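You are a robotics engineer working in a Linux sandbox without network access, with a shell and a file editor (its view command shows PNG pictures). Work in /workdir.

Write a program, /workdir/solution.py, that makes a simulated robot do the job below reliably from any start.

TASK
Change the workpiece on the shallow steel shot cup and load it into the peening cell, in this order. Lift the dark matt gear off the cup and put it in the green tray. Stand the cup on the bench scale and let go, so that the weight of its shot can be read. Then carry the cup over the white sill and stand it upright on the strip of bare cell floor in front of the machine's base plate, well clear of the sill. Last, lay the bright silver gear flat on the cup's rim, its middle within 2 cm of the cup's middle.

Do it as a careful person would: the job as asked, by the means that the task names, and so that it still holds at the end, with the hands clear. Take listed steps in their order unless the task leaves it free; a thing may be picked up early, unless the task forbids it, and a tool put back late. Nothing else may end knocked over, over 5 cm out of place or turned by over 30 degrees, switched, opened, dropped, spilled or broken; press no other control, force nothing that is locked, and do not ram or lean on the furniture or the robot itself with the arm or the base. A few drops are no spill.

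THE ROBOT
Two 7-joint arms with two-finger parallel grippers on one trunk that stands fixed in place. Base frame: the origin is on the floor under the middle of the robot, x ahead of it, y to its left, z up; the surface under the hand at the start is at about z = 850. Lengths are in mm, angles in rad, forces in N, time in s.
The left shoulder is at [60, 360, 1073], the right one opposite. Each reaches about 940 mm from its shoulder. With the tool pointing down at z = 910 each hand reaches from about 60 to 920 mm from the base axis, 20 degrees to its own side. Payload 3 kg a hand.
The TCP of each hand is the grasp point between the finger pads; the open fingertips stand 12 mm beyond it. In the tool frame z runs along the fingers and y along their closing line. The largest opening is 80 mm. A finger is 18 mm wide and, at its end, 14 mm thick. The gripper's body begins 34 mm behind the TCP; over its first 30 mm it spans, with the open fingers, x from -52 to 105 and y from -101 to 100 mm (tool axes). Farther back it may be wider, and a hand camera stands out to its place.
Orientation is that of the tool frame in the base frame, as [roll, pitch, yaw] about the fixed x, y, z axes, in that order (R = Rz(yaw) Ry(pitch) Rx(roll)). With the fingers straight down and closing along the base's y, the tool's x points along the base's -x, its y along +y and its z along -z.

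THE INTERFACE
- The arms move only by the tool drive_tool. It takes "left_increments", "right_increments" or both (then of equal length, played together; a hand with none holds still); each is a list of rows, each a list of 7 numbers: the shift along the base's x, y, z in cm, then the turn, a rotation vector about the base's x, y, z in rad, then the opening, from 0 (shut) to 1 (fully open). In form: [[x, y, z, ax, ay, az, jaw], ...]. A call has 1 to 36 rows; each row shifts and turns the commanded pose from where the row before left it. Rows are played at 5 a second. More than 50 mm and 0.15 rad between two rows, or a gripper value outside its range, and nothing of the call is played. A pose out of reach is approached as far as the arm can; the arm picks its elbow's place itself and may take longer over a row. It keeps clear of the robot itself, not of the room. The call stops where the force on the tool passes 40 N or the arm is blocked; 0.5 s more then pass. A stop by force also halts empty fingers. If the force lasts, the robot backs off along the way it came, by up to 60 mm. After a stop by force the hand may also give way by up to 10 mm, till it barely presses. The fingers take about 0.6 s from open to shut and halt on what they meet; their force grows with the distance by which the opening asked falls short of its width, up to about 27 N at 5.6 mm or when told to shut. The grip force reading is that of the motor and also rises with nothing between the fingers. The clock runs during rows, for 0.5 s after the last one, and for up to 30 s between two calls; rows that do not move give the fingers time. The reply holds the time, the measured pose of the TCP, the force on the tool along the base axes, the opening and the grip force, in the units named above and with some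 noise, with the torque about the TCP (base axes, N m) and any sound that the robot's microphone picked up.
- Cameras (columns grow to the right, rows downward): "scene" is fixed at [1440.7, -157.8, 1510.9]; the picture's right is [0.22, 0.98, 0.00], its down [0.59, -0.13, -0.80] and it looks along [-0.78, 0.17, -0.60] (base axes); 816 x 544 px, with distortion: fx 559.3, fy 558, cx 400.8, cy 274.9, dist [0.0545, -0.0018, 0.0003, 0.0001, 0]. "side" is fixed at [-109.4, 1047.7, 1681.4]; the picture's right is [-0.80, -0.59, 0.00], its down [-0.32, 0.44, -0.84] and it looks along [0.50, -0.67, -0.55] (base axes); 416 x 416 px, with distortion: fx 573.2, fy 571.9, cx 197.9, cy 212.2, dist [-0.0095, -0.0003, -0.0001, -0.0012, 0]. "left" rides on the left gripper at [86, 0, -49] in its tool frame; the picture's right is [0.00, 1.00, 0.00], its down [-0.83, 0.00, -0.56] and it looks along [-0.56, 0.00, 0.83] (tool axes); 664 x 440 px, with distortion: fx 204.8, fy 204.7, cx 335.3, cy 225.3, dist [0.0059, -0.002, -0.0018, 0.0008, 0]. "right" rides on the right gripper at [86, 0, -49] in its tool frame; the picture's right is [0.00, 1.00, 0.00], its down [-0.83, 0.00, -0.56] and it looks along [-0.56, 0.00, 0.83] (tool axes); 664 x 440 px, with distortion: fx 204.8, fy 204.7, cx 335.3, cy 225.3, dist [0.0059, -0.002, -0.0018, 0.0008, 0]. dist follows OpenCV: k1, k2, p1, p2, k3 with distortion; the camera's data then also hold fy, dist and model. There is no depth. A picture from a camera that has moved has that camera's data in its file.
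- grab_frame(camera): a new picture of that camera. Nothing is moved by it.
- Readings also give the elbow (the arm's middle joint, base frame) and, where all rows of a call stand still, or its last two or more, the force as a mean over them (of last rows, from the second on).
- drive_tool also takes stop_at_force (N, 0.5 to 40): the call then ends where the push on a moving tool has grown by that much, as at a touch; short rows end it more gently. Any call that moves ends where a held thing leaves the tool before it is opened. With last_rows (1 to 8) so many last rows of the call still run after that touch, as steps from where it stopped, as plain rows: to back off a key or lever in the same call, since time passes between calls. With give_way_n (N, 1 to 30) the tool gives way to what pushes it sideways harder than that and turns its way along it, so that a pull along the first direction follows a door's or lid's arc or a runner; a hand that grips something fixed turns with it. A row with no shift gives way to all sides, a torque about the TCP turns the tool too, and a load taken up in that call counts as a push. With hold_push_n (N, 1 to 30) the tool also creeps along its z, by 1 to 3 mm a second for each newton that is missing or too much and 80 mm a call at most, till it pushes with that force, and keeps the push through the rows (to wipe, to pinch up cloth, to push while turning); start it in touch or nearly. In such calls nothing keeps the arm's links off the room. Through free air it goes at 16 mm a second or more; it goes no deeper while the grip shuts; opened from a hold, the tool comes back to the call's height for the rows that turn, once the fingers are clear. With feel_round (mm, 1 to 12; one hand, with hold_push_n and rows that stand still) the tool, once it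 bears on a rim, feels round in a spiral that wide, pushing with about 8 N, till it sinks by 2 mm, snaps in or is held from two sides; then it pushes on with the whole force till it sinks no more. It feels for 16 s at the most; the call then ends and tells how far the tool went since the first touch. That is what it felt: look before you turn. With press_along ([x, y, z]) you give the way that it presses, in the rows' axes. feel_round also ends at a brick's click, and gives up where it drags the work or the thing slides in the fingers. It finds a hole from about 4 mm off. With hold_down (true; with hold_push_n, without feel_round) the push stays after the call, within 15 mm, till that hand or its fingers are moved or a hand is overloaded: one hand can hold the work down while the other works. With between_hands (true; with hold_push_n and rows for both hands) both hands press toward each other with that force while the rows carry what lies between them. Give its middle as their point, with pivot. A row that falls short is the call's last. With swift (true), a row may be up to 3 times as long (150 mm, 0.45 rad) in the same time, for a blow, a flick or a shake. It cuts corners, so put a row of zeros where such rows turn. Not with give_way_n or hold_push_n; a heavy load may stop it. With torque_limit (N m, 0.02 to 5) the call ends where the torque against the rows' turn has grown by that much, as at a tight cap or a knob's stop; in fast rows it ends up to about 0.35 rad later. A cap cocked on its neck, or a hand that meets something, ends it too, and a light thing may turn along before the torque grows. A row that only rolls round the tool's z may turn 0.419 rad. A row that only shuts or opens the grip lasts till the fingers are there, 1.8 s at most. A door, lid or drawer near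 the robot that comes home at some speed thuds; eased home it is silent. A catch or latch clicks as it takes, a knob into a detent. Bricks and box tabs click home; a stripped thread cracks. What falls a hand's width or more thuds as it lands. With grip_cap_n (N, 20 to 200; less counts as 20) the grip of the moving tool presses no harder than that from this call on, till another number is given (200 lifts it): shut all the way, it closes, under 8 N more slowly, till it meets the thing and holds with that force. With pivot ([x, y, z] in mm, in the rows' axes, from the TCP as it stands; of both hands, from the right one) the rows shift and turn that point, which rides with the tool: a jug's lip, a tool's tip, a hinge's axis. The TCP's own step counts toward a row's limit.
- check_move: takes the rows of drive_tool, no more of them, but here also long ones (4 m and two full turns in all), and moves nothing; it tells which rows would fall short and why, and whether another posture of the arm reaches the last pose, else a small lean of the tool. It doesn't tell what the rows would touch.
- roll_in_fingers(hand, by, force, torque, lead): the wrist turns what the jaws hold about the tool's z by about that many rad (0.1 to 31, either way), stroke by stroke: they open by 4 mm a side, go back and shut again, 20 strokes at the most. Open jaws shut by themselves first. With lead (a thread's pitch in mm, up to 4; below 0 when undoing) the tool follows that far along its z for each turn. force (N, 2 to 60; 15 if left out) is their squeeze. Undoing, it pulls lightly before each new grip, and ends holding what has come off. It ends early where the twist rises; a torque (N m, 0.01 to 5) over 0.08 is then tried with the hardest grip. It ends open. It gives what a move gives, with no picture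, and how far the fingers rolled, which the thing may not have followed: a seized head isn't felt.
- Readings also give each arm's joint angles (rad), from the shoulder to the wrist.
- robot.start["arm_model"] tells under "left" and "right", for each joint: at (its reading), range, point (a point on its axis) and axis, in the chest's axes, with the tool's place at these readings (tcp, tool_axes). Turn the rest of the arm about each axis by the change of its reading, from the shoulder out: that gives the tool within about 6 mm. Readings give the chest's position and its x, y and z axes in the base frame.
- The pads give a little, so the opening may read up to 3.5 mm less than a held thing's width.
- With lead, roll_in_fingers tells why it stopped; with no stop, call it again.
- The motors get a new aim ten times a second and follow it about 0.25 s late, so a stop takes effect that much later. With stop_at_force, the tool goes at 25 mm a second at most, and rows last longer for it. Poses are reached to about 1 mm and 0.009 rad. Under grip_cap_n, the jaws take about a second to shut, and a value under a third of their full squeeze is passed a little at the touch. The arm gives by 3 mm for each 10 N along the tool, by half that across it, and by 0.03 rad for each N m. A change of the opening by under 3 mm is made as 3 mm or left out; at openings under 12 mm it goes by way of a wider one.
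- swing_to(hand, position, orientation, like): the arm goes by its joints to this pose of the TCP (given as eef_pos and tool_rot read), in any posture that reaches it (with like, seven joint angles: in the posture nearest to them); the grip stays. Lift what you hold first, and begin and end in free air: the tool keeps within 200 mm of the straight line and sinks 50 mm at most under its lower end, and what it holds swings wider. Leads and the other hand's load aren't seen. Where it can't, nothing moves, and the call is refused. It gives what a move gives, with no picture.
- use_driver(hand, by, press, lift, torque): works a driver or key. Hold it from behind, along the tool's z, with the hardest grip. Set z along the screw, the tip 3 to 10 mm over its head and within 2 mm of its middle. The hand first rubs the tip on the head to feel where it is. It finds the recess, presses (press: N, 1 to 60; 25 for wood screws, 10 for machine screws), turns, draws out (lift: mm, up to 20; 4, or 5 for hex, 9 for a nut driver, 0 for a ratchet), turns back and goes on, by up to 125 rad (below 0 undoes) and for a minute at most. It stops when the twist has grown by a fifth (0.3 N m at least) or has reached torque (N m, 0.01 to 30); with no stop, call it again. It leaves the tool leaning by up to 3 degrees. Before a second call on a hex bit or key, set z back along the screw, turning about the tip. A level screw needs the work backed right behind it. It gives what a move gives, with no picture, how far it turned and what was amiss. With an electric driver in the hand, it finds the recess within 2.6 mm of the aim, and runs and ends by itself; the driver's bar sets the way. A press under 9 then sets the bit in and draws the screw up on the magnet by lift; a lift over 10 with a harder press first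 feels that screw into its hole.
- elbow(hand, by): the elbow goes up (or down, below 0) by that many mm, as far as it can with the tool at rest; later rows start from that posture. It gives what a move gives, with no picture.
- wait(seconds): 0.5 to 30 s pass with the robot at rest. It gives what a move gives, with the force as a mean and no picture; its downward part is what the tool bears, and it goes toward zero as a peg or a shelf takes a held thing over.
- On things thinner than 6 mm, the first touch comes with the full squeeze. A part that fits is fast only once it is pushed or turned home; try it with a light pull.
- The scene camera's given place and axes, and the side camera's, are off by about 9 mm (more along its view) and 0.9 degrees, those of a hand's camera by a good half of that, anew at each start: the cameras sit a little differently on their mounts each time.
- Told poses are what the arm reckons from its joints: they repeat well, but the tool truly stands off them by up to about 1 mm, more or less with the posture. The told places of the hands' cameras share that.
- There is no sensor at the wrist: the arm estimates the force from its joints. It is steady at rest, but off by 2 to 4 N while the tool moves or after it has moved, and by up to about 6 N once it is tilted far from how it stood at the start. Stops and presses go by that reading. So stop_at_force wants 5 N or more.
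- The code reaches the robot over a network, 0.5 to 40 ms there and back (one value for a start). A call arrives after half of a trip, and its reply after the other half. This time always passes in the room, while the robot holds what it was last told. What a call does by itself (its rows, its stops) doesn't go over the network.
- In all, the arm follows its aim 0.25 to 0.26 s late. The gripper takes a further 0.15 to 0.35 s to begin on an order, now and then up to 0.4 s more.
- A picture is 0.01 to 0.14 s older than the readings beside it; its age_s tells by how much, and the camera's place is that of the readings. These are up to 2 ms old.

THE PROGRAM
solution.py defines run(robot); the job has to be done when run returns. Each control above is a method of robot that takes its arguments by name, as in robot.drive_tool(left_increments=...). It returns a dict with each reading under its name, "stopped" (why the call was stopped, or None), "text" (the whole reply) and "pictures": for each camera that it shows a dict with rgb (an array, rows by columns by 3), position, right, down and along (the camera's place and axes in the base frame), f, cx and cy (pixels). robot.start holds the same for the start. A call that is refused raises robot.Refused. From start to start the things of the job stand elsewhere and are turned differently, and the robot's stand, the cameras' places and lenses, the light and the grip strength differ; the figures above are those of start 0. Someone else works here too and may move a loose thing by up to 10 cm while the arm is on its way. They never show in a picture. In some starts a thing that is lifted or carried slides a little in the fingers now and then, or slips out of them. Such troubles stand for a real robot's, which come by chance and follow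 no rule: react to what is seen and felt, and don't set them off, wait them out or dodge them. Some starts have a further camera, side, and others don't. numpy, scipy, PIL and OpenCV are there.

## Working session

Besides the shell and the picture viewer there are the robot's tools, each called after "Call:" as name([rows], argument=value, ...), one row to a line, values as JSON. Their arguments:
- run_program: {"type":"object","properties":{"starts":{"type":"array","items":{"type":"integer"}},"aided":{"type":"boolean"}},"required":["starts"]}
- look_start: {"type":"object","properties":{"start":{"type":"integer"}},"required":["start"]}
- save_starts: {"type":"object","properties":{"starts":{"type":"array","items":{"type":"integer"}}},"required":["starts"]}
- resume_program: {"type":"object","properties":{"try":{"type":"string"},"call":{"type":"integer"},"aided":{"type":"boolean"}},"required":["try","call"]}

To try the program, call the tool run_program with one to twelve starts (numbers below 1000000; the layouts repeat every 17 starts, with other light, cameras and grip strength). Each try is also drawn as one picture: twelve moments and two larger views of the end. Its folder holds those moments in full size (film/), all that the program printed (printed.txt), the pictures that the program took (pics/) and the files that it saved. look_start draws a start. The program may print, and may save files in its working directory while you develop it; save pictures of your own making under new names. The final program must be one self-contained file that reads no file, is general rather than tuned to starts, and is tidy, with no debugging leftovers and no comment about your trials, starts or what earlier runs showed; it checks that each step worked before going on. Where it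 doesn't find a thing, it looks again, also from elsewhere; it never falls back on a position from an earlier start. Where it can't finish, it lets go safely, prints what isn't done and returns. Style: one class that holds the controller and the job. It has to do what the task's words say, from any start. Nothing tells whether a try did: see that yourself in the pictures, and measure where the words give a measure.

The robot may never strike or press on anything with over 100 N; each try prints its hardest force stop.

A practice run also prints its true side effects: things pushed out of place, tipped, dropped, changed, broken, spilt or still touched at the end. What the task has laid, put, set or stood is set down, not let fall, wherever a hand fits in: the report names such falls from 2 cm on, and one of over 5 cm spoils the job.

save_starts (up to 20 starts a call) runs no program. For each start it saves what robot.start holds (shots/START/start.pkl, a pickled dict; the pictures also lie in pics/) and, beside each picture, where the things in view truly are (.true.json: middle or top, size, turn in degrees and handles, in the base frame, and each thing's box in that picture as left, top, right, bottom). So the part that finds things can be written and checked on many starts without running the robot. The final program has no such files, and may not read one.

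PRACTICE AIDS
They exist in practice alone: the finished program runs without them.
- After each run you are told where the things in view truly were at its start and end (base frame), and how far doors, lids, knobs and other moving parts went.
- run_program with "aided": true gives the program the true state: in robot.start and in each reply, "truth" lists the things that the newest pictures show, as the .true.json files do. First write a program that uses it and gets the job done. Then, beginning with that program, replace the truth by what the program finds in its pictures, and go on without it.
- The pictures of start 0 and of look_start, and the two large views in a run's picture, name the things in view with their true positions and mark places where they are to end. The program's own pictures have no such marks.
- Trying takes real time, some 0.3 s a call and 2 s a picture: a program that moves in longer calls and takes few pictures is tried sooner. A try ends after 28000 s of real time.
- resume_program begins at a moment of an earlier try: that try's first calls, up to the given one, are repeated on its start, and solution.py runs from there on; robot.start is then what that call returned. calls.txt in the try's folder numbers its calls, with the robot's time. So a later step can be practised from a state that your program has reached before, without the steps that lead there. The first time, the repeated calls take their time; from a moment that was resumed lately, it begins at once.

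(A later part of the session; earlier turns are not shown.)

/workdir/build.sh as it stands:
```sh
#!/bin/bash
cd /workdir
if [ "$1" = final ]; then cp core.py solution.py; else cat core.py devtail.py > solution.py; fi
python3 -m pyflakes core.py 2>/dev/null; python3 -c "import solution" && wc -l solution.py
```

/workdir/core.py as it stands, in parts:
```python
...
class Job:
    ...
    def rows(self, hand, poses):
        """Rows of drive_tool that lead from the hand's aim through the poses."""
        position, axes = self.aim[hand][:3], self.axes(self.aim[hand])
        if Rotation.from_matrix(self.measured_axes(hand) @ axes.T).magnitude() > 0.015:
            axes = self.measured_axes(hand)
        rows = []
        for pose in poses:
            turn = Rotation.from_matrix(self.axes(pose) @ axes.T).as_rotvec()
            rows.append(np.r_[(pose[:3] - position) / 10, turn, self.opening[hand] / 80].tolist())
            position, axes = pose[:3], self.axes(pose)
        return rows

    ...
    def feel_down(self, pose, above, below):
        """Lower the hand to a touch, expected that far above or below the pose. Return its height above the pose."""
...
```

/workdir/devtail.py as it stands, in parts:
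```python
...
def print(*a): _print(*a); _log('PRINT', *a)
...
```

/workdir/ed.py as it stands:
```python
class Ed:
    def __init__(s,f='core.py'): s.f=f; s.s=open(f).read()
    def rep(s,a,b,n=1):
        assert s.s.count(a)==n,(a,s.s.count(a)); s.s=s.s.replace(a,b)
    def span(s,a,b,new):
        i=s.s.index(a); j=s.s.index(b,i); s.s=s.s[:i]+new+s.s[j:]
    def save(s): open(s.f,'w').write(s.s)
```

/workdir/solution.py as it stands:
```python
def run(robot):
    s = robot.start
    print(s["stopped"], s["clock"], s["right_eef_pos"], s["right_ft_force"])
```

Call:
resume_program(try="011_start115", call=59)

```text
start 115: the program ran to its end; ended at 88 s after 0 calls; force stops 0; side effects: shot cup is still touched; picture: runs/014_start115/film.png
truly, at the start (base frame, mm): matt gear middle [450.0, -96.0, 869.0], turned -90.0 degrees; finished parts tray top [453.0, -272.0, 853.0], turned -121.0 degrees; shot cup middle [450.0, -96.0, 857.0], turned -90.0 degrees; bench scale middle [347.0, 285.0, 859.0], turned -40.0 degrees; cell floor top [828.0, -120.0, 850.0], turned -90.0 degrees; bright gear middle [293.0, -118.0, 855.0], turned 172.0 degrees; finished parts tray middle [453.0, -272.0, 861.0], turned -121.0 degrees; pressure knob middle [555.0, 350.0, 993.0], turned to 240.0 degrees (shut 0.0, open 320.0); bearing ring middle [537.0, 130.0, 860.0], turned -90.0 degrees; nail brush middle [550.0, 264.0, 867.0], turned -10.0 degrees; raw parts tray middle [565.0, 44.0, 861.0], turned -90.0 degrees; bearing ring middle [538.0, 53.0, 860.0], turned -81.0 degrees; bearing ring middle [538.0, -19.0, 860.0], turned -72.0 degrees; air valve lever middle [555.0, 437.0, 977.0], turned to 90.0 degrees (shut 0.0, open 90.0); bench scale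 tare button middle [333.0, 184.0, 869.0], slid to -0.0 (shut 0.0, open 2.0); near chamber shell middle [1009.0, 5.0, 937.0], slid to 0.0 (shut 44.0, open 0.0)
truly, at the end (base frame, mm): matt gear middle [453.0, -273.0, 859.0], turned -37.0 degrees; finished parts tray top [453.0, -272.0, 853.0], turned -121.0 degrees; shot cup middle [348.0, 285.0, 875.0], turned -86.0 degrees; bench scale middle [347.0, 285.0, 859.0], turned -40.0 degrees; cell floor top [828.0, -120.0, 850.0], turned -90.0 degrees; bright gear middle [293.0, -118.0, 855.0], turned 172.0 degrees; bench scale tare button middle [333.0, 184.0, 869.0], slid to -0.0 (shut 0.0, open 2.0); nail brush middle [550.0, 264.0, 867.0], turned -10.0 degrees; pressure knob middle [555.0, 350.0, 993.0], turned to 240.0 degrees (shut 0.0, open 320.0); bearing ring middle [537.0, 130.0, 860.0], turned -90.0 degrees; air valve lever middle [555.0, 437.0, 977.0], turned to 90.0 degrees (shut 0.0, open 90.0); bearing ring middle [538.0, 53.0, 860.0], turned -81.0 degrees; raw parts tray middle [565.0, 44.0, 861.0], turned -90.0 degrees; bearing ring middle [538.0, -19.0, 860.0], turned -72.0 degrees
truly, parts that move: pressure knob turns from 0 (shut) to 320 (open) degrees: 240 at the start, 240 to 240 on the way, 240 at the end; air valve lever turns from 0 (shut) to 90 (open) degrees: 90 at the start, 90 to 90 on the way, 90 at the end; bench scale tare button slides from 0 (shut) to 2 (open) mm: -0 at the start, -0 to -0 on the way, -0 at the end; near chamber shell slides from 44 (shut) to 0 (open) mm: 0 at the start, 0 to 0 on the way, 0 at the end
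stopped in row 13 (right hand): the force on the tool changed by as much as was asked; the commanded pose now lies on the row's line, as far along as the tool got 87.6 [349.5, 284.0, 882.7] [1.0, 1.2, 1.2]
```

Call:
resume_program(try="011_start115", call=81)

```text
start 115: the program ran to its end; ended at 123 s after 0 calls; force stops 0; side effects: shot cup is still touched; picture: runs/015_start115/film.png
truly, at the start (base frame, mm): matt gear middle [450.0, -96.0, 869.0], turned -90.0 degrees; finished parts tray top [453.0, -272.0, 853.0], turned -121.0 degrees; shot cup middle [450.0, -96.0, 857.0], turned -90.0 degrees; bench scale middle [347.0, 285.0, 859.0], turned -40.0 degrees; cell floor top [828.0, -120.0, 850.0], turned -90.0 degrees; bright gear middle [293.0, -118.0, 855.0], turned 172.0 degrees; finished parts tray middle [453.0, -272.0, 861.0], turned -121.0 degrees; pressure knob middle [555.0, 350.0, 993.0], turned to 240.0 degrees (shut 0.0, open 320.0); bearing ring middle [537.0, 130.0, 860.0], turned -90.0 degrees; nail brush middle [550.0, 264.0, 867.0], turned -10.0 degrees; raw parts tray middle [565.0, 44.0, 861.0], turned -90.0 degrees; bearing ring middle [538.0, 53.0, 860.0], turned -81.0 degrees; bearing ring middle [538.0, -19.0, 860.0], turned -72.0 degrees; air valve lever middle [555.0, 437.0, 977.0], turned to 90.0 degrees (shut 0.0, open 90.0); bench scale tare button middle [333.0, 184.0, 869.0], slid to -0.0 (shut 0.0, open 2.0); near chamber shell middle [1009.0, 5.0, 937.0], slid to 0.0 (shut 44.0, open 0.0)
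truly, at the end (base frame, mm): matt gear middle [453.0, -273.0, 859.0], turned -37.0 degrees; finished parts tray top [453.0, -272.0, 853.0], turned -121.0 degrees; shot cup middle [808.0, -360.0, 866.0], turned -78.0 degrees; bench scale middle [347.0, 285.0, 859.0], turned -40.0 degrees; cell floor top [828.0, -120.0, 850.0], turned -90.0 degrees; bright gear middle [293.0, -118.0, 855.0], turned 172.0 degrees; spindle chuck middle [1097.0, -282.0, 943.0], turned to 0.0 degrees (shut 0.0, open 360.0); finished parts tray middle [453.0, -272.0, 861.0], turned -121.0 degrees; air valve lever middle [555.0, 437.0, 977.0], turned to 90.0 degrees (shut 0.0, open 90.0); pressure knob middle [555.0, 350.0, 993.0], turned to 240.0 degrees (shut 0.0, open 320.0); near chamber shell middle [1009.0, 5.0, 937.0], slid to 0.0 (shut 44.0, open 0.0); bearing ring middle [538.0, -19.0, 860.0], turned -72.0 degrees
truly, parts that move: pressure knob turns from 0 (shut) to 320 (open) degrees: 240 at the start, 240 to 240 on the way, 240 at the end; air valve lever turns from 0 (shut) to 90 (open) degrees: 90 at the start, 90 to 90 on the way, 90 at the end; bench scale tare button slides from 0 (shut) to 2 (open) mm: -0 at the start, -0 to -0 on the way, -0 at the end; near chamber shell slides from 44 (shut) to 0 (open) mm: 0 at the start, 0 to 0 on the way, 0 at the end; spindle chuck turns from 0 (shut) to 360 (open) degrees: 0 at the start, 0 to 0 on the way, 0 at the end
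None 123.3 [809.4, -361.0, 872.9] [0.6, 2.0, 1.2]
```

```bash
cd /workdir && ./build.sh final && grep -h -B1 "touch stopped" runs/010_*/log.txt | grep -v '^--' | cut -c1-170 | sed 's/drive_tool //; s/(right hand)://; s/(left hand)://' | awk 'NR%2==1{p=$0; match(p,/\[[^]]*\]/); a=substr(p,RSTART,RLENGTH); next}{print a, "->", $0}' | sort -k8 -n | cut -c1-150
```

```text
1026 solution.py
[ 0.4  0.1 11.8 -0.  -0. ] -> #97 t140.8 r n12 [810.3, -274.6, 868.4] rot[ 3.14  0.   -0.43] w38.3 g42 F[0.5, -0.7, 2.2] touch stopped in row 5   
[ 0.64 -0.82 10.12  0.    0.  ] -> #145 t217.6 r n11 [863.8, -236.2, 882.3] rot[-3.14 -0.18 -0.28] w36.7 g34 F[0.9, 1.1, -1.2] touch stopped in row 7 
[ 0.7  -0.9  14.02 -0.    0.  ] -> #120 t178.8 r n15 [863.7, -235.4, 872.2] rot[ 3.14 -0.18 -0.29] w38.1 g35 F[0.3, 1.2, 0.7] touch stopped in row 7  
[ 1.   -1.3  11.62 -0.   -0.  ] -> #115 t167.2 r n12 [859.8, -242.6, 869.5] rot[-3.14 -0.18 -0.3 ] w38.6 g28 F[0.0, 1.9, 1.0] touch stopped in row 7  
[-0.05 -0.95  9.9   0.    0.  ] -> #48 t70.8 r n10 [625.1, -187.2, 870.8] rot[-3.14  0.   -2.14] w37.0 g37 F[0.1, -1.2, 0.5] touch stopped in row 5   
[-0.33 -0.03 10.6  -0.   -0.01] -> #72 t99.8 r n11 [356.5, 134.1, 885.2] rot[ 3.14  0.01 -1.91] w38.3 g40 F[1.3, 0.7, 3.0] touch stopped in row 5   
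[-0.4 -0.2 11.8 -0.   0. ] -> #82 t121.3 r n12 [812.5, -288.1, 868.3] rot[-3.14 -0.   -0.45] w38.5 g29 F[-0.3, -0.7, 0.4] touch stopped in row 5   
[-0.52 -0.02 14.8  -0.01  0.  ] -> #73 t103.6 r n15 [449.3, 222.3, 888.6] rot[ 3.14 -0.   -1.47] w38.2 g34 F[-0.1, 0.0, 0.6] touch stopped in row 6   
[328.6, 204.8, 891.8] -> #60 t85.1 r n17 [328.4, 205.1, 882.4] rot[-3.14  0.   -0.32] w39.0 g34 F[-0.2, 0.1, -0.5] touch stopped in row 15   
[356.7, 133.8, 891.1] -> #70 t97.3 r n17 [356.3, 134.1, 885.2] rot[ 3.14  0.01 -1.91] w38.3 g40 F[1.2, 1.1, 3.1] touch stopped in row 11   
[368.7, -121.3, 891.4] -> #58 t83.2 r n17 [368.7, -120.9, 882.0] rot[ 3.14  0.   -2.08] w38.7 g30 F[0.0, -1.5, 1.4] touch stopped in row 12   
[377.8, -174.8, 877.3] -> #36 t53.5 r n17 [377.7, -174.7, 868.7] rot[ 3.14  0.   -1.61] w37.0 g41 F[-0.3, -1.0, 3.4] touch stopped in row 14   
[381.2, 220.7, 890.2] -> #68 t98.5 r n17 [381.5, 221.0, 881.6] rot[ 3.14 -0.   -2.08] w39.1 g29 F[0.5, 0.6, -0.4] touch stopped in row 15   
[386.8, 220.7, 891.5] -> #94 t134.2 r n17 [386.6, 221.2, 882.0] rot[ 3.14 -0.   -1.98] w38.8 g34 F[0.6, 1.8, 0.4] touch stopped in row 16   
[398.0, 100.1, 891.6] -> #61 t85.8 r n17 [398.4, 99.8, 882.5] rot[ 3.14 -0.   -2.11] w38.8 g39 F[2.5, -0.4, 2.1] touch stopped in row 15   
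[398.7, 8.3, 873.0] -> #29 t40.5 r n27 [398.9, 9.1, 862.5] rot[ 3.14  0.   -0.31] w52.1 g0 F[0.4, -0.5, 0.9] touch stopped in row 15   
[400.5, 150.2, 890.3] -> #70 t100.9 r n17 [400.3, 150.6, 880.8] rot[ 3.14  0.   -2.46] w38.9 g28 F[0.3, 2.9, 1.6] touch stopped in row 15   
[403.8, 144.8, 891.9] -> #59 t87.1 r n17 [404.3, 145.3, 882.3] rot[ 3.14  0.   -0.37] w39.2 g26 F[1.1, 0.0, 0.6] touch stopped in row 16   
[413.4, 345.8, 892.7] -> #60 t88.2 r n17 [413.3, 346.2, 885.4] rot[-3.14 -0.17  0.47] w38.5 g38 F[0.8, -0.8, -1.8] touch stopped in row 15   
[448.7, -32.1, 872.9] -> #27 t38.7 r n27 [448.5, -32.3, 862.2] rot[ 3.14 -0.   -1.94] w52.1 g0 F[-0.1, -1.3, 1.9] touch stopped in row 14   
[448.8, 222.2, 889.8] -> #71 t100.8 r n17 [449.1, 222.4, 888.6] rot[ 3.14 -0.   -1.47] w38.2 g35 F[-0.2, -0.2, 0.7] touch stopped in row 7   
[450.1, -288.2, 872.3] -> #27 t39.8 r n27 [450.4, -287.9, 862.1] rot[ 3.14 -0.   -2.06] w52.0 g0 F[-0.5, -0.2, 2.0] touch stopped in row 13   
[459.7, -163.3, 877.3] -> #38 t55.4 r n17 [459.8, -163.4, 869.2] rot[ 3.14 -0.   -0.28] w37.2 g35 F[0.6, 0.2, -0.6] touch stopped in row 15   
[468.1, -486.7, 877.2] -> #35 t53.6 r n17 [468.2, -486.7, 868.5] rot[ 3.14 -0.   -1.94] w37.1 g30 F[0.7, -0.3, 1.5] touch stopped in row 14   
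[499.3, -189.6, 872.4] -> #27 t38.3 r n27 [499.3, -189.7, 862.6] rot[ 3.14  0.   -2.07] w52.0 g0 F[-0.6, 0.1, -0.1] touch stopped in row 14   
[499.6, -42.6, 872.2] -> #27 t38.4 r n27 [500.0, -42.2, 862.4] rot[ 3.14  0.   -0.42] w51.9 g0 F[0.0, -1.2, -1.2] touch stopped in row 14   
[499.8, 38.1, 874.2] -> #36 t52.7 r n27 [499.7, 38.0, 862.4] rot[-3.14  0.   -2.11] w52.0 g0 F[0.1, 0.6, 0.5] touch stopped in row 16   
[499.9, 37.5, 873.7] -> #36 t52.4 r n27 [500.2, 37.6, 862.3] rot[-3.14 -0.   -2.1 ] w51.9 g0 F[-0.2, 0.3, 0.3] touch stopped in row 15   
[500.0, -111.6, 872.9] -> #27 t36.9 r n27 [500.4, -111.4, 862.5] rot[-3.14  0.   -0.53] w52.1 g0 F[-1.9, -1.0, 1.8] touch stopped in row 14   
[500.9, -203.0, 873.2] -> #27 t38.5 r n27 [501.0, -202.9, 862.2] rot[-3.14  0.   -2.5 ] w52.1 g0 F[-0.6, 1.4, 0.6] touch stopped in row 15   
[517.1, -469.7, 876.1] -> #48 t68.4 r n17 [517.1, -469.9, 867.0] rot[ 3.14  0.   -2.48] w39.2 g28 F[-1.1, 3.2, 2.6] touch stopped in row 14   
[524.9, -333.8, 877.1] -> #36 t52.2 r n17 [525.1, -333.2, 869.3] rot[-3.14  0.   -1.28] w38.4 g40 F[0.5, -1.0, 2.4] touch stopped in row 14   
[540.3, -301.0, 877.4] -> #36 t53.1 r n17 [540.2, -300.7, 870.7] rot[-3.14  0.    0.18] w36.7 g38 F[0.2, 0.4, -0.5] touch stopped in row 13   
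[550.2, 6.3, 873.9] -> #38 t54.9 r n27 [549.3, 6.6, 861.4] rot[ 3.14 -0.   -2.09] w52.0 g0 F[-0.4, 0.1, -1.4] touch stopped in row 18   
[611.3, -387.1, 877.6] -> #36 t53.7 r n17 [612.3, -387.1, 870.5] rot[ 3.14  0.   -0.39] w37.0 g26 F[-0.1, 0.5, 0.3] touch stopped in row 14   
[624.7, -187.3, 876.5] -> #46 t68.2 r n17 [625.0, -187.4, 870.8] rot[-3.14  0.   -2.14] w37.0 g37 F[0.4, -1.0, 0.1] touch stopped in row 11   
[625.6, -168.8, 877.6] -> #46 t69.0 r n17 [626.4, -168.7, 869.0] rot[-3.14  0.   -2.32] w37.1 g29 F[0.7, 0.9, -0.3] touch stopped in row 14   
[627.8, -166.2, 878.0] -> #45 t68.1 r n17 [627.5, -166.2, 868.8] rot[ 3.14 -0.   -3.11] w38.6 g35 F[0.4, 0.9, 1.1] touch stopped in row 15   
[809.9, -272.8, 889.5] -> #118 t172.3 r n17 [809.1, -272.4, 880.4] rot[-3.14 -0.52 -0.23] w39.2 g42 F[-0.4, -1.5, 2.0] touch stopped in row 15   
[809.9, -274.5, 873.0] -> #95 t138.1 r n17 [810.2, -274.5, 868.4] rot[ 3.14  0.   -0.43] w38.3 g42 F[0.7, -0.6, 2.2] touch stopped in row 12   
[811.3, -289.1, 886.2] -> #106 t157.0 r n17 [812.0, -288.9, 877.2] rot[ 3.14  0.   -1.05] w39.3 g28 F[0.1, 0.5, 1.3] touch stopped in row 16   
[811.7, -288.6, 873.1] -> #80 t118.7 r n17 [812.1, -288.2, 868.3] rot[-3.14 -0.   -0.45] w38.5 g29 F[-0.4, -0.7, 0.4] touch stopped in row 11   
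[820.3, -185.4, 889.1] -> #105 t161.0 r n17 [820.7, -185.0, 880.1] rot[-3.14 -0.26 -0.31] w39.9 g35 F[0.9, 0.5, 0.6] touch stopped in row 16   
[820.7, -182.1, 873.3] -> #82 t123.7 r n17 [820.7, -181.8, 864.4] rot[ 3.14 -0.   -0.01] w39.0 g34 F[-0.5, 1.0, -0.7] touch stopped in row 17   
[840.7, -286.5, 887.5] -> #115 t170.5 r n17 [840.8, -285.8, 880.0] rot[ 3.14 -0.   -1.35] w37.1 g26 F[1.4, 0.3, 0.2] touch stopped in row 15   
[842.0, -286.0, 873.6] -> #82 t126.1 r n17 [842.4, -286.1, 864.9] rot[ 3.14 -0.   -0.25] w39.2 g25 F[1.9, 1.3, -0.2] touch stopped in row 17   
[842.4, -236.8, 888.5] -> #115 t172.9 r n17 [842.8, -236.9, 879.0] rot[ 3.14 -0.17 -0.28] w39.6 g28 F[-1.4, 0.4, -1.1] touch stopped in row 15   
[843.5, -236.5, 873.8] -> #92 t138.8 r n17 [843.4, -236.4, 864.8] rot[ 3.14 -0.17 -0.28] w38.9 g29 F[-0.4, 1.1, -1.8] touch stopped in row 17   
[853.8, -237.6, 888.7] -> #103 t151.0 r n17 [853.7, -237.8, 879.9] rot[-3.14 -0.17 -0.29] w39.3 g40 F[-0.9, -0.6, 1.4] touch stopped in row 16   
[856.6, -238.7, 875.0] -> #82 t121.8 r n17 [856.7, -238.5, 865.7] rot[-3.14 -0.17 -0.29] w38.8 g40 F[-0.3, -0.6, 0.9] touch stopped in row 17   
[859.0, -242.0, 914.3] -> #100 t144.9 r n12 [859.1, -242.4, 876.4] rot[ 3.14 -0.17 -0.3 ] w0.0 g19 F[-0.9, 2.0, -0.2] touch stopped in row 12  the hel
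[859.2, -243.4, 888.4] -> #136 t199.9 r n17 [859.5, -243.7, 879.7] rot[-3.14 -0.26 -0.31] w40.0 g28 F[-1.6, 4.2, 1.5] touch stopped in row 17   
[859.3, -242.8, 874.8] -> #113 t164.3 r n17 [859.9, -242.7, 869.6] rot[ 3.14 -0.17 -0.3 ] w38.6 g27 F[-0.2, 1.5, 2.4] touch stopped in row 13   
[862.8, -235.6, 875.5] -> #118 t175.8 r n17 [863.6, -235.4, 872.2] rot[ 3.14 -0.18 -0.29] w38.1 g35 F[0.3, 1.6, 0.4] touch stopped in row 10   
[863.9, -236.4, 888.4] -> #143 t214.6 r n17 [864.4, -236.6, 882.2] rot[-3.14 -0.18 -0.28] w36.7 g34 F[2.1, 1.3, -0.6] touch stopped in row 15   
[869.8, -346.7, 874.8] -> #82 t126.0 r n17 [870.2, -347.1, 867.5] rot[-3.14 -0.17  0.08] w38.5 g39 F[0.3, 0.2, -1.1] touch stopped in row 15   
[871.0, -347.3, 888.8] -> #115 t172.9 r n17 [871.3, -347.8, 878.9] rot[-3.14 -0.18  0.07] w39.4 g39 F[0.9, -0.9, -1.4] touch stopped in row 17   
[915.0, 317.6, 876.0] -> #106 t164.7 l n17 [915.2, 317.8, 866.9] rot[-3.14 -0.44  0.19] w38.8 g38 F[-0.8, 0.3, 2.8] touch stopped in row 16   
[916.7, 317.8, 888.2] -> #129 t203.8 l n17 [916.9, 318.1, 880.3] rot[-3.14 -0.44  0.09] w37.0 g38 F[-0.6, 0.2, 2.7] touch stopped in row 15   
```

```bash
cd /workdir && cat > solution.py <<'E'
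def run(robot):
    r = robot.drive_tool(right_increments=[[0, 0, -1.6 / 17, 0, 0, 0, 0]] * 17, stop_at_force=7)
    print(r["text"])
E
```

```text
(no output)
```

Call:
resume_program(try="011_start115", call=81)

```text
start 115: the program ran to its end; ended at 127 s after 1 calls; force stops 0; side effects: shot cup is still touched; picture: runs/016_start115/film.png
truly, at the start (base frame, mm): matt gear middle [450.0, -96.0, 869.0], turned -90.0 degrees; finished parts tray top [453.0, -272.0, 853.0], turned -121.0 degrees; shot cup middle [450.0, -96.0, 857.0], turned -90.0 degrees; bench scale middle [347.0, 285.0, 859.0], turned -40.0 degrees; cell floor top [828.0, -120.0, 850.0], turned -90.0 degrees; bright gear middle [293.0, -118.0, 855.0], turned 172.0 degrees; finished parts tray middle [453.0, -272.0, 861.0], turned -121.0 degrees; pressure knob middle [555.0, 350.0, 993.0], turned to 240.0 degrees (shut 0.0, open 320.0); bearing ring middle [537.0, 130.0, 860.0], turned -90.0 degrees; nail brush middle [550.0, 264.0, 867.0], turned -10.0 degrees; raw parts tray middle [565.0, 44.0, 861.0], turned -90.0 degrees; bearing ring middle [538.0, 53.0, 860.0], turned -81.0 degrees; bearing ring middle [538.0, -19.0, 860.0], turned -72.0 degrees; air valve lever middle [555.0, 437.0, 977.0], turned to 90.0 degrees (shut 0.0, open 90.0); bench scale tare button middle [333.0, 184.0, 869.0], slid to -0.0 (shut 0.0, open 2.0); near chamber shell middle [1009.0, 5.0, 937.0], slid to 0.0 (shut 44.0, open 0.0)
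truly, at the end (base frame, mm): matt gear middle [453.0, -273.0, 859.0], turned -37.0 degrees; finished parts tray top [453.0, -272.0, 853.0], turned -121.0 degrees; shot cup middle [808.0, -360.0, 857.0], turned -78.0 degrees; bench scale middle [347.0, 285.0, 859.0], turned -40.0 degrees; cell floor top [828.0, -120.0, 850.0], turned -90.0 degrees; bright gear middle [293.0, -118.0, 855.0], turned 172.0 degrees; spindle chuck middle [1097.0, -282.0, 943.0], turned to 0.0 degrees (shut 0.0, open 360.0); finished parts tray middle [453.0, -272.0, 861.0], turned -121.0 degrees; air valve lever middle [555.0, 437.0, 977.0], turned to 90.0 degrees (shut 0.0, open 90.0); pressure knob middle [555.0, 350.0, 993.0], turned to 240.0 degrees (shut 0.0, open 320.0); near chamber shell middle [1009.0, 5.0, 937.0], slid to 0.0 (shut 44.0, open 0.0); bearing ring middle [538.0, -19.0, 860.0], turned -72.0 degrees
truly, parts that move: pressure knob turns from 0 (shut) to 320 (open) degrees: 240 at the start, 240 to 240 on the way, 240 at the end; air valve lever turns from 0 (shut) to 90 (open) degrees: 90 at the start, 90 to 90 on the way, 90 at the end; bench scale tare button slides from 0 (shut) to 2 (open) mm: -0 at the start, -0 to -0 on the way, -0 at the end; near chamber shell slides from 44 (shut) to 0 (open) mm: 0 at the start, 0 to 0 on the way, 0 at the end; spindle chuck turns from 0 (shut) to 360 (open) degrees: 0 at the start, 0 to 0 on the way, 0 at the end
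clock: 127.2
left_eef_pos: [300.4, 640.4, 1149.7]
left_tool_rot: [-3.138, 0.0, -3.14]
left_ft_force: [0.4, -1.4, 0.3]
left_moment: [0.14, 0.09, 0.01]
left_grip_width: 80.0
left_finger_force: 0.1
left_joint angles: [-0.185, -0.716, -0.534, 2.428, -0.346, 1.37, -0.531]
left_elbow: [-98.9, 373.0, 1358.1]
right_eef_pos: [809.4, -360.9, 863.8]
right_tool_rot: [3.14, -0.002, -0.442]
right_ft_force: [-1.0, 1.1, 1.2]
right_moment: [-0.14, -0.01, -0.1]
right_grip_width: 38.7
right_finger_force: 38.7
right_joint angles: [-0.101, 0.878, 0.143, 1.279, -0.136, 0.993, -2.635]
right_elbow: [355.0, -378.1, 1211.9]
right joints allow a turn about the tool's z of: [5.061, -1.222]
chest position: [0.0, -0.0, 1073.2]
chest axes: [[1.0, 0.0, 0.0], [0.0, 1.0, 0.0], [0.0, 0.0, 1.0]]
stopped in row 17 (right hand): the force on the tool changed by as much as was asked; the commanded pose now lies on the row's line, as far along as the tool got
```

```bash
cd /workdir && ./build.sh
```

```text
1091 solution.py
```

Call:
run_program(starts=[115], aided=true)

```text
start 115: the program ran to its end; ended at 204 s after 139 calls; force stops 0; side effects: none; picture: runs/017_start115/film.png
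truly, at the start (base frame, mm): matt gear middle [450.0, -96.0, 869.0], turned -90.0 degrees; finished parts tray top [453.0, -272.0, 853.0], turned -121.0 degrees; shot cup middle [450.0, -96.0, 857.0], turned -90.0 degrees; bench scale middle [347.0, 285.0, 859.0], turned -40.0 degrees; cell floor top [828.0, -120.0, 850.0], turned -90.0 degrees; bright gear middle [293.0, -118.0, 855.0], turned 172.0 degrees; finished parts tray middle [453.0, -272.0, 861.0], turned -121.0 degrees; pressure knob middle [555.0, 350.0, 993.0], turned to 240.0 degrees (shut 0.0, open 320.0); bearing ring middle [537.0, 130.0, 860.0], turned -90.0 degrees; nail brush middle [550.0, 264.0, 867.0], turned -10.0 degrees; raw parts tray middle [565.0, 44.0, 861.0], turned -90.0 degrees; bearing ring middle [538.0, 53.0, 860.0], turned -81.0 degrees; bearing ring middle [538.0, -19.0, 860.0], turned -72.0 degrees; air valve lever middle [555.0, 437.0, 977.0], turned to 90.0 degrees (shut 0.0, open 90.0); bench scale tare button middle [333.0, 184.0, 869.0], slid to -0.0 (shut 0.0, open 2.0); near chamber shell middle [1009.0, 5.0, 937.0], slid to 0.0 (shut 44.0, open 0.0)
truly, at the end (base frame, mm): matt gear middle [454.0, -274.0, 859.0], turned -36.0 degrees; finished parts tray top [453.0, -272.0, 853.0], turned -121.0 degrees; shot cup middle [808.0, -360.0, 857.0], turned -81.0 degrees; bench scale middle [347.0, 285.0, 859.0], turned -40.0 degrees; cell floor top [828.0, -120.0, 850.0], turned -90.0 degrees; bright gear middle [808.0, -360.0, 869.0], turned 172.0 degrees; air valve lever middle [555.0, 437.0, 977.0], turned to 90.0 degrees (shut 0.0, open 90.0); pressure gauge needle middle [520.0, 348.0, 960.0], turned to 162.0 degrees (shut 0.0, open 270.0); pressure knob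 middle [555.0, 350.0, 993.0], turned to 240.0 degrees (shut 0.0, open 320.0); test disc middle [567.0, -835.0, 856.0], turned -93.0 degrees; test disc middle [603.0, -786.0, 856.0], turned -105.0 degrees
truly, parts that move: pressure knob turns from 0 (shut) to 320 (open) degrees: 240 at the start, 240 to 240 on the way, 240 at the end; air valve lever turns from 0 (shut) to 90 (open) degrees: 90 at the start, 90 to 90 on the way, 90 at the end; bench scale tare button slides from 0 (shut) to 2 (open) mm: -0 at the start, -0 to -0 on the way, -0 at the end; near chamber shell slides from 44 (shut) to 0 (open) mm: 0 at the start, 0 to 0 on the way, 0 at the end; pressure gauge needle turns from 0 (shut) to 270 (open) degrees: 162 at the start, 162 to 162 on the way, 162 at the end; spindle chuck turns from 0 (shut) to 360 (open) degrees: 0 at the start, 0 to 0 on the way, 0 at the end
Trying again: the cup slipped out of the fingers.
Trying again: the bright gear slipped out of the fingers.
The job is done.
```

```bash
cd /workdir && d=$(ls -d runs/*_start115 | tail -1); echo $d; sed -n '/== transfer cup cell floor/,/== rests cup/p' $d/log.txt | cut -c1-210; grep -h OFF runs/010_*/log.txt $d/log.txt | wc -l
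```

```text
runs/017_start115
== transfer cup cell floor bench 850.5 sill 689 [-498.  100.] {'green tray': [454.3, -272.1, 872.5], 'scale': [347.5, 285.4, 868.5], 'matt gear': [454.8, -274.1, 864.5], 'bright gear': [293.5, -118.4, 860.5], '
    plan cup [ 808.7 -360.   850.5] cost 17 right tilt 0.00 yaw 2.56
#68 t98.4 drive_tool r n2 [313.9, 310.9, 951.6] rot[ 3.14  0.   -0.59] w51.8 g0 F[1.7, 1.5, -1.2]   
  #69 picture right {'matt gear': [454.0, -274.0, 859.0], 'shot cup': [345.0, 289.0, 875.0], 'bright gear': [293.0, -118.0, 855.0]}
    recognise cup guess [346.03 289.1  882.5 ] -> [345.78 287.95 882.5 ] ['0.74@[346. 288. 882.]', '0.31@[350. 210. 882.]', '0.29@[235. 368. 864.]', '0.27@[343. 182. 882.]']
    plan cup [ 808.7 -360.   850.5] cost 17 right tilt 0.00 yaw 2.56
#70 t99.9 drive_tool r n4 [344.9, 288.9, 925.7] rot[-3.14  0.   -0.59] w51.8 g0 F[1.0, 0.0, 0.0]   
#71 t101.2 drive_tool r n4 [345.2, 288.8, 906.4] rot[-3.14  0.   -0.59] w51.8 g0 F[0.0, 2.6, -1.0]   
  #72 picture right {'matt gear': [454.0, -274.0, 859.0], 'shot cup': [345.0, 289.0, 875.0], 'bright gear': [293.0, -118.0, 855.0]}
    CONFIRM cup ['0.73 off [-0.1  0.3  0. ]']
#73 t103.5 drive_tool r n9 [345.8, 288.5, 881.6] rot[-3.14  0.   -0.58] w51.8 g0 F[0.2, 2.7, 0.1] touch  
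#74 t105.2 drive_tool r n1 [345.8, 288.5, 881.8] rot[-3.14  0.   -0.58] w38.7 g38 F[0.2, 2.8, 0.3]   
#75 t106.5 drive_tool r n4 [345.5, 288.6, 904.1] rot[-3.14  0.   -0.59] w38.7 g38 F[1.3, 0.2, 0.7]   
    route [[346.0, 288.0], [414.0, -30.0], [454.0, -90.0], [734.0, -210.0], [774.0, -360.0], [809.0, -360.0]]
#76 t110.1 drive_tool r n15 [412.9, -29.5, 903.8] rot[-3.14  0.   -0.53] w38.4 g38 F[1.9, 0.3, -0.9]   
#77 t111.6 drive_tool r n5 [452.5, -90.2, 903.8] rot[-3.14  0.   -0.52] w38.4 g38 F[0.4, 0.8, 2.1]   
#78 t112.5 drive_tool r n2 [453.3, -90.1, 913.0] rot[-3.14  0.   -0.52] w38.4 g38 F[1.9, 1.0, 0.4]   
#79 t115.9 drive_tool r n14 [732.2, -210.2, 912.9] rot[ 3.14  0.   -0.47] w38.4 g38 F[0.5, 1.4, -0.3]   
#80 t118.0 drive_tool r n8 [772.2, -359.8, 912.8] rot[-3.14  0.   -0.45] w0.0 g27 F[0.3, 0.6, 0.7]  stopped in row 8 (right hand): the held thing left the tool; the commanded pose is now the measured one 
#81 t119.0 wait   
PRINT Trying again: the cup slipped out of the fingers.
#82 t119.9 drive_tool r n2 [772.2, -359.6, 925.2] rot[-3.14  0.   -0.45] w0.0 g27 F[0.7, 1.5, -0.3]   
    plan cup [ 808.7 -360.   850.5] cost 21 right tilt 0.00 yaw 3.15
#83 t121.7 drive_tool r n6 [724.5, -326.5, 934.7] rot[-3.14  0.    0.  ] w51.8 g0 F[2.2, 1.8, 1.4]   
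  #84 picture right {'matt gear': [454.0, -274.0, 859.0], 'shot cup': [767.0, -377.0, 857.0], 'bright gear': [293.0, -118.0, 855.0]}
    recognise cup guess [ 764.68 -326.18  864.5 ] -> [ 768.58 -376.53  864.5 ] ['0.81@[ 769. -377.  864.]', '0.41@[ 740. -355.  864.]', '0.30@[ 647. -360.  864.]', '0.28@[ 680. -382.  864.]', '0.29@[ 647. -317.
#85 t124.2 drive_tool r n9 [741.7, -346.9, 934.9] rot[ 3.14  0.   -0.87] w51.8 g0 F[0.9, 1.1, -0.3]   
  #86 picture right {'matt gear': [454.0, -274.0, 859.0], 'shot cup': [767.0, -377.0, 857.0], 'bright gear': [293.0, -118.0, 855.0]}
    recognise cup guess [ 768.58 -376.53  864.5 ] -> [ 767.77 -377.22  864.5 ] ['0.78@[ 768. -377.  864.]', '0.26@[ 731. -430.  864.]', '0.34@[ 650. -388.  864.]', '0.30@[ 648. -356.  864.]', '0.26@[ 685. -354.
    plan cup [ 808.7 -360.   850.5] cost 26 right tilt 0.00 yaw 3.18
#87 t127.6 drive_tool r n9 [728.1, -378.9, 934.4] rot[-3.14  0.    0.03] w51.8 g0 F[1.2, 1.0, 0.3]   
  #88 picture right {'matt gear': [454.0, -274.0, 859.0], 'shot cup': [767.0, -377.0, 857.0], 'bright gear': [293.0, -118.0, 855.0]}
    recognise cup guess [ 767.77 -377.22  864.5 ] -> [ 767.98 -376.55  864.5 ] ['0.81@[ 768. -377.  864.]', '0.30@[ 749. -411.  864.]', '0.40@[ 645. -416.  864.]', '0.31@[ 645. -379.  864.]', '0.19@[ 676. -316.
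    plan cup [ 808.7 -360.   850.5] cost 23 right tilt 0.00 yaw 3.18
#89 t128.8 drive_tool r n2 [766.4, -376.7, 926.1] rot[-3.14  0.    0.03] w51.8 g0 F[0.0, 2.8, 1.0]   
#90 t130.3 drive_tool r n5 [766.5, -376.5, 888.3] rot[-3.14  0.    0.03] w51.8 g0 F[1.9, -0.2, 0.7]   
  #91 picture right {'matt gear': [454.0, -274.0, 859.0], 'shot cup': [767.0, -377.0, 857.0], 'bright gear': [293.0, -118.0, 855.0]}
    CONFIRM cup ['0.68 off [-0.9 -0.5  0. ]']
#92 t132.6 drive_tool r n9 [766.5, -376.5, 863.8] rot[-3.14  0.    0.03] w51.8 g0 F[1.1, 1.6, 0.4] touch  
#93 t133.7 drive_tool r n1 [766.5, -376.6, 863.9] rot[3.14 0.   0.03] w39.0 g38 F[1.2, 1.6, 0.2]   
#94 t135.6 drive_tool r n7 [766.2, -377.3, 913.1] rot[-3.14  0.    0.03] w39.0 g37 F[0.3, 1.1, 0.5]   
#95 t137.1 drive_tool r n4 [807.0, -360.3, 912.5] rot[3.14 0.   0.05] w39.0 g38 F[0.2, 2.4, -0.9]   
#96 t140.0 drive_tool r n12 [807.0, -360.3, 873.7] rot[3.14 0.   0.05] w39.0 g39 F[0.3, 1.8, -1.7] touch  
#97 t143.8 drive_tool r n17 [807.9, -360.2, 864.1] rot[3.14 0.   0.05] w39.0 g38 F[1.3, 1.5, 0.4] touch stopped in row 16 (right hand):  
#98 t144.8 wait   
   OFF right [-0.8  -0.2   7.2  -0.01 -0.  ] stretch 661 [-0.176, 0.888, 0.253, 1.279, -0.23, 1.007, -3.082]
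#99 t145.7 drive_tool r n1 [807.4, -360.0, 863.8] rot[3.14 0.   0.05] w51.9 g0 F[1.4, 0.3, -1.2]   
#100 t147.2 drive_tool r n5 [807.1, -360.2, 909.2] rot[3.14 0.   0.05] w51.9 g0 F[3.2, 0.4, 0.4]   
#101 t148.1 drive_tool r n2 [807.2, -359.9, 925.8] rot[3.14 0.   0.05] w51.9 g0 F[1.0, 1.6, -0.2]   
#102 t149.0 drive_tool r n2 [768.9, -362.7, 934.6] rot[-3.14  0.    0.05] w51.9 g0 F[0.8, -0.3, -0.1]   
  #103 picture right {'matt gear': [454.0, -274.0, 859.0], 'shot cup': [808.0, -360.0, 857.0], 'bright gear': [293.0, -118.0, 855.0]}
    recognise cup guess [ 808.7 -360.   864.7] -> [ 808.08 -360.53  864.5 ] ['0.87@[ 808. -361.  864.]', '0.31@[ 794. -397.  864.]', '0.23@[ 834. -384.  864.]', '0.24@[ 697. -403.  864.]', '0.14@[ 696. -335.  8
== rests cup [ 808.08 -360.53  864.5 ] seat [ 808.7 -360.   850.5]
62
```

```bash
cd /workdir && cat > solution.py <<'E'
def run(robot):
    print(robot.start["text"])
E
```

```text
(no output)
```

Call:
resume_program(try="011_start115", call=82)

```text
start 115: the program ran to its end; ended at 127 s after 0 calls; force stops 0; side effects: shot cup is still touched; picture: runs/018_start115/film.png
truly, at the start (base frame, mm): matt gear middle [450.0, -96.0, 869.0], turned -90.0 degrees; finished parts tray top [453.0, -272.0, 853.0], turned -121.0 degrees; shot cup middle [450.0, -96.0, 857.0], turned -90.0 degrees; bench scale middle [347.0, 285.0, 859.0], turned -40.0 degrees; cell floor top [828.0, -120.0, 850.0], turned -90.0 degrees; bright gear middle [293.0, -118.0, 855.0], turned 172.0 degrees; finished parts tray middle [453.0, -272.0, 861.0], turned -121.0 degrees; pressure knob middle [555.0, 350.0, 993.0], turned to 240.0 degrees (shut 0.0, open 320.0); bearing ring middle [537.0, 130.0, 860.0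], turned -90.0 degrees; nail brush middle [550.0, 264.0, 867.0], turned -10.0 degrees; raw parts tray middle [565.0, 44.0, 861.0], turned -90.0 degrees; bearing ring middle [538.0, 53.0, 860.0], turned -81.0 degrees; bearing ring middle [538.0, -19.0, 860.0], turned -72.0 degrees; air valve lever middle [555.0, 437.0, 977.0], turned to 90.0 degrees (shut 0.0, open 90.0); bench scale tare button middle [333.0, 184.0, 869.0], slid to -0.0 (shut 0.0, open 2.0); near chamber shell middle [1009.0, 5.0, 937.0], slid to 0.0 (shut 44.0, open 0.0)
truly, at the end (base frame, mm): matt gear middle [452.0, -273.0, 859.0], turned -36.0 degrees; finished parts tray top [453.0, -272.0, 853.0], turned -121.0 degrees; shot cup middle [809.0, -360.0, 857.0], turned -84.0 degrees; bench scale middle [347.0, 285.0, 859.0], turned -40.0 degrees; cell floor top [828.0, -120.0, 850.0], turned -90.0 degrees; bright gear middle [293.0, -118.0, 855.0], turned 172.0 degrees; spindle chuck middle [1097.0, -282.0, 943.0], turned to 0.0 degrees (shut 0.0, open 360.0); finished parts tray middle [453.0, -272.0, 861.0], turned -121.0 degrees; air valve lever middle [555.0, 437.0, 977.0], turned to 90.0 degrees (shut 0.0, open 90.0); pressure knob middle [555.0, 350.0, 993.0], turned to 240.0 degrees (shut 0.0, open 320.0); near chamber shell middle [1009.0, 5.0, 937.0], slid to 0.0 (shut 44.0, open 0.0); bearing ring middle [538.0, -19.0, 860.0], turned -72.0 degrees
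truly, parts that move: pressure knob turns from 0 (shut) to 320 (open) degrees: 240 at the start, 240 to 240 on the way, 240 at the end; air valve lever turns from 0 (shut) to 90 (open) degrees: 90 at the start, 90 to 90 on the way, 90 at the end; bench scale tare button slides from 0 (shut) to 2 (open) mm: -0 at the start, -0 to -0 on the way, -0 at the end; near chamber shell slides from 44 (shut) to 0 (open) mm: 0 at the start, 0 to 0 on the way, 0 at the end; spindle chuck turns from 0 (shut) to 360 (open) degrees: 0 at the start, 0 to 0 on the way, 0 at the end
clock: 126.6
left_eef_pos: [300.4, 640.4, 1149.7]
left_tool_rot: [-3.138, 0.0, -3.14]
left_ft_force: [-0.1, 0.0, -0.1]
left_moment: [0.06, 0.03, 0.12]
left_grip_width: 80.0
left_finger_force: 0.1
left_joint angles: [-0.185, -0.716, -0.534, 2.428, -0.346, 1.37, -0.531]
left_elbow: [-98.9, 373.0, 1358.1]
right_eef_pos: [810.2, -361.3, 864.0]
right_tool_rot: [3.14, 0.005, -0.449]
right_ft_force: [0.7, 2.7, 0.7]
right_moment: [-0.3, -0.07, 0.03]
right_grip_width: 38.9
right_finger_force: 37.6
right_joint angles: [-0.105, 0.885, 0.147, 1.265, -0.134, 1.005, -2.632]
right_elbow: [356.2, -379.0, 1210.1]
right joints allow a turn about the tool's z of: [5.061, -1.222]
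chest position: [0.0, -0.0, 1073.2]
chest axes: [[1.0, 0.0, 0.0], [0.0, 1.0, 0.0], [0.0, 0.0, 1.0]]
stops so far: 1, the hardest at 40 N
stopped in row 17 (right hand): the force on the tool changed by as much as was asked; the commanded pose now lies on the row's line, as far along as the tool got
```

```bash
cd /workdir && ./build.sh final
```

```text
1026 solution.py
```

```bash
cd /workdir && python3 - <<'E'
from ed import Ed
e=Ed()
e.rep("if abs(self.feel_down(pose, 7, 7)) > 11:","if abs(self.feel_down(pose, 7, 11)) > 11:")
e.save()
E
./build.sh final && cmp core.py solution.py && cp core.py v/core_v6.py
```

```text
1026 solution.py
```

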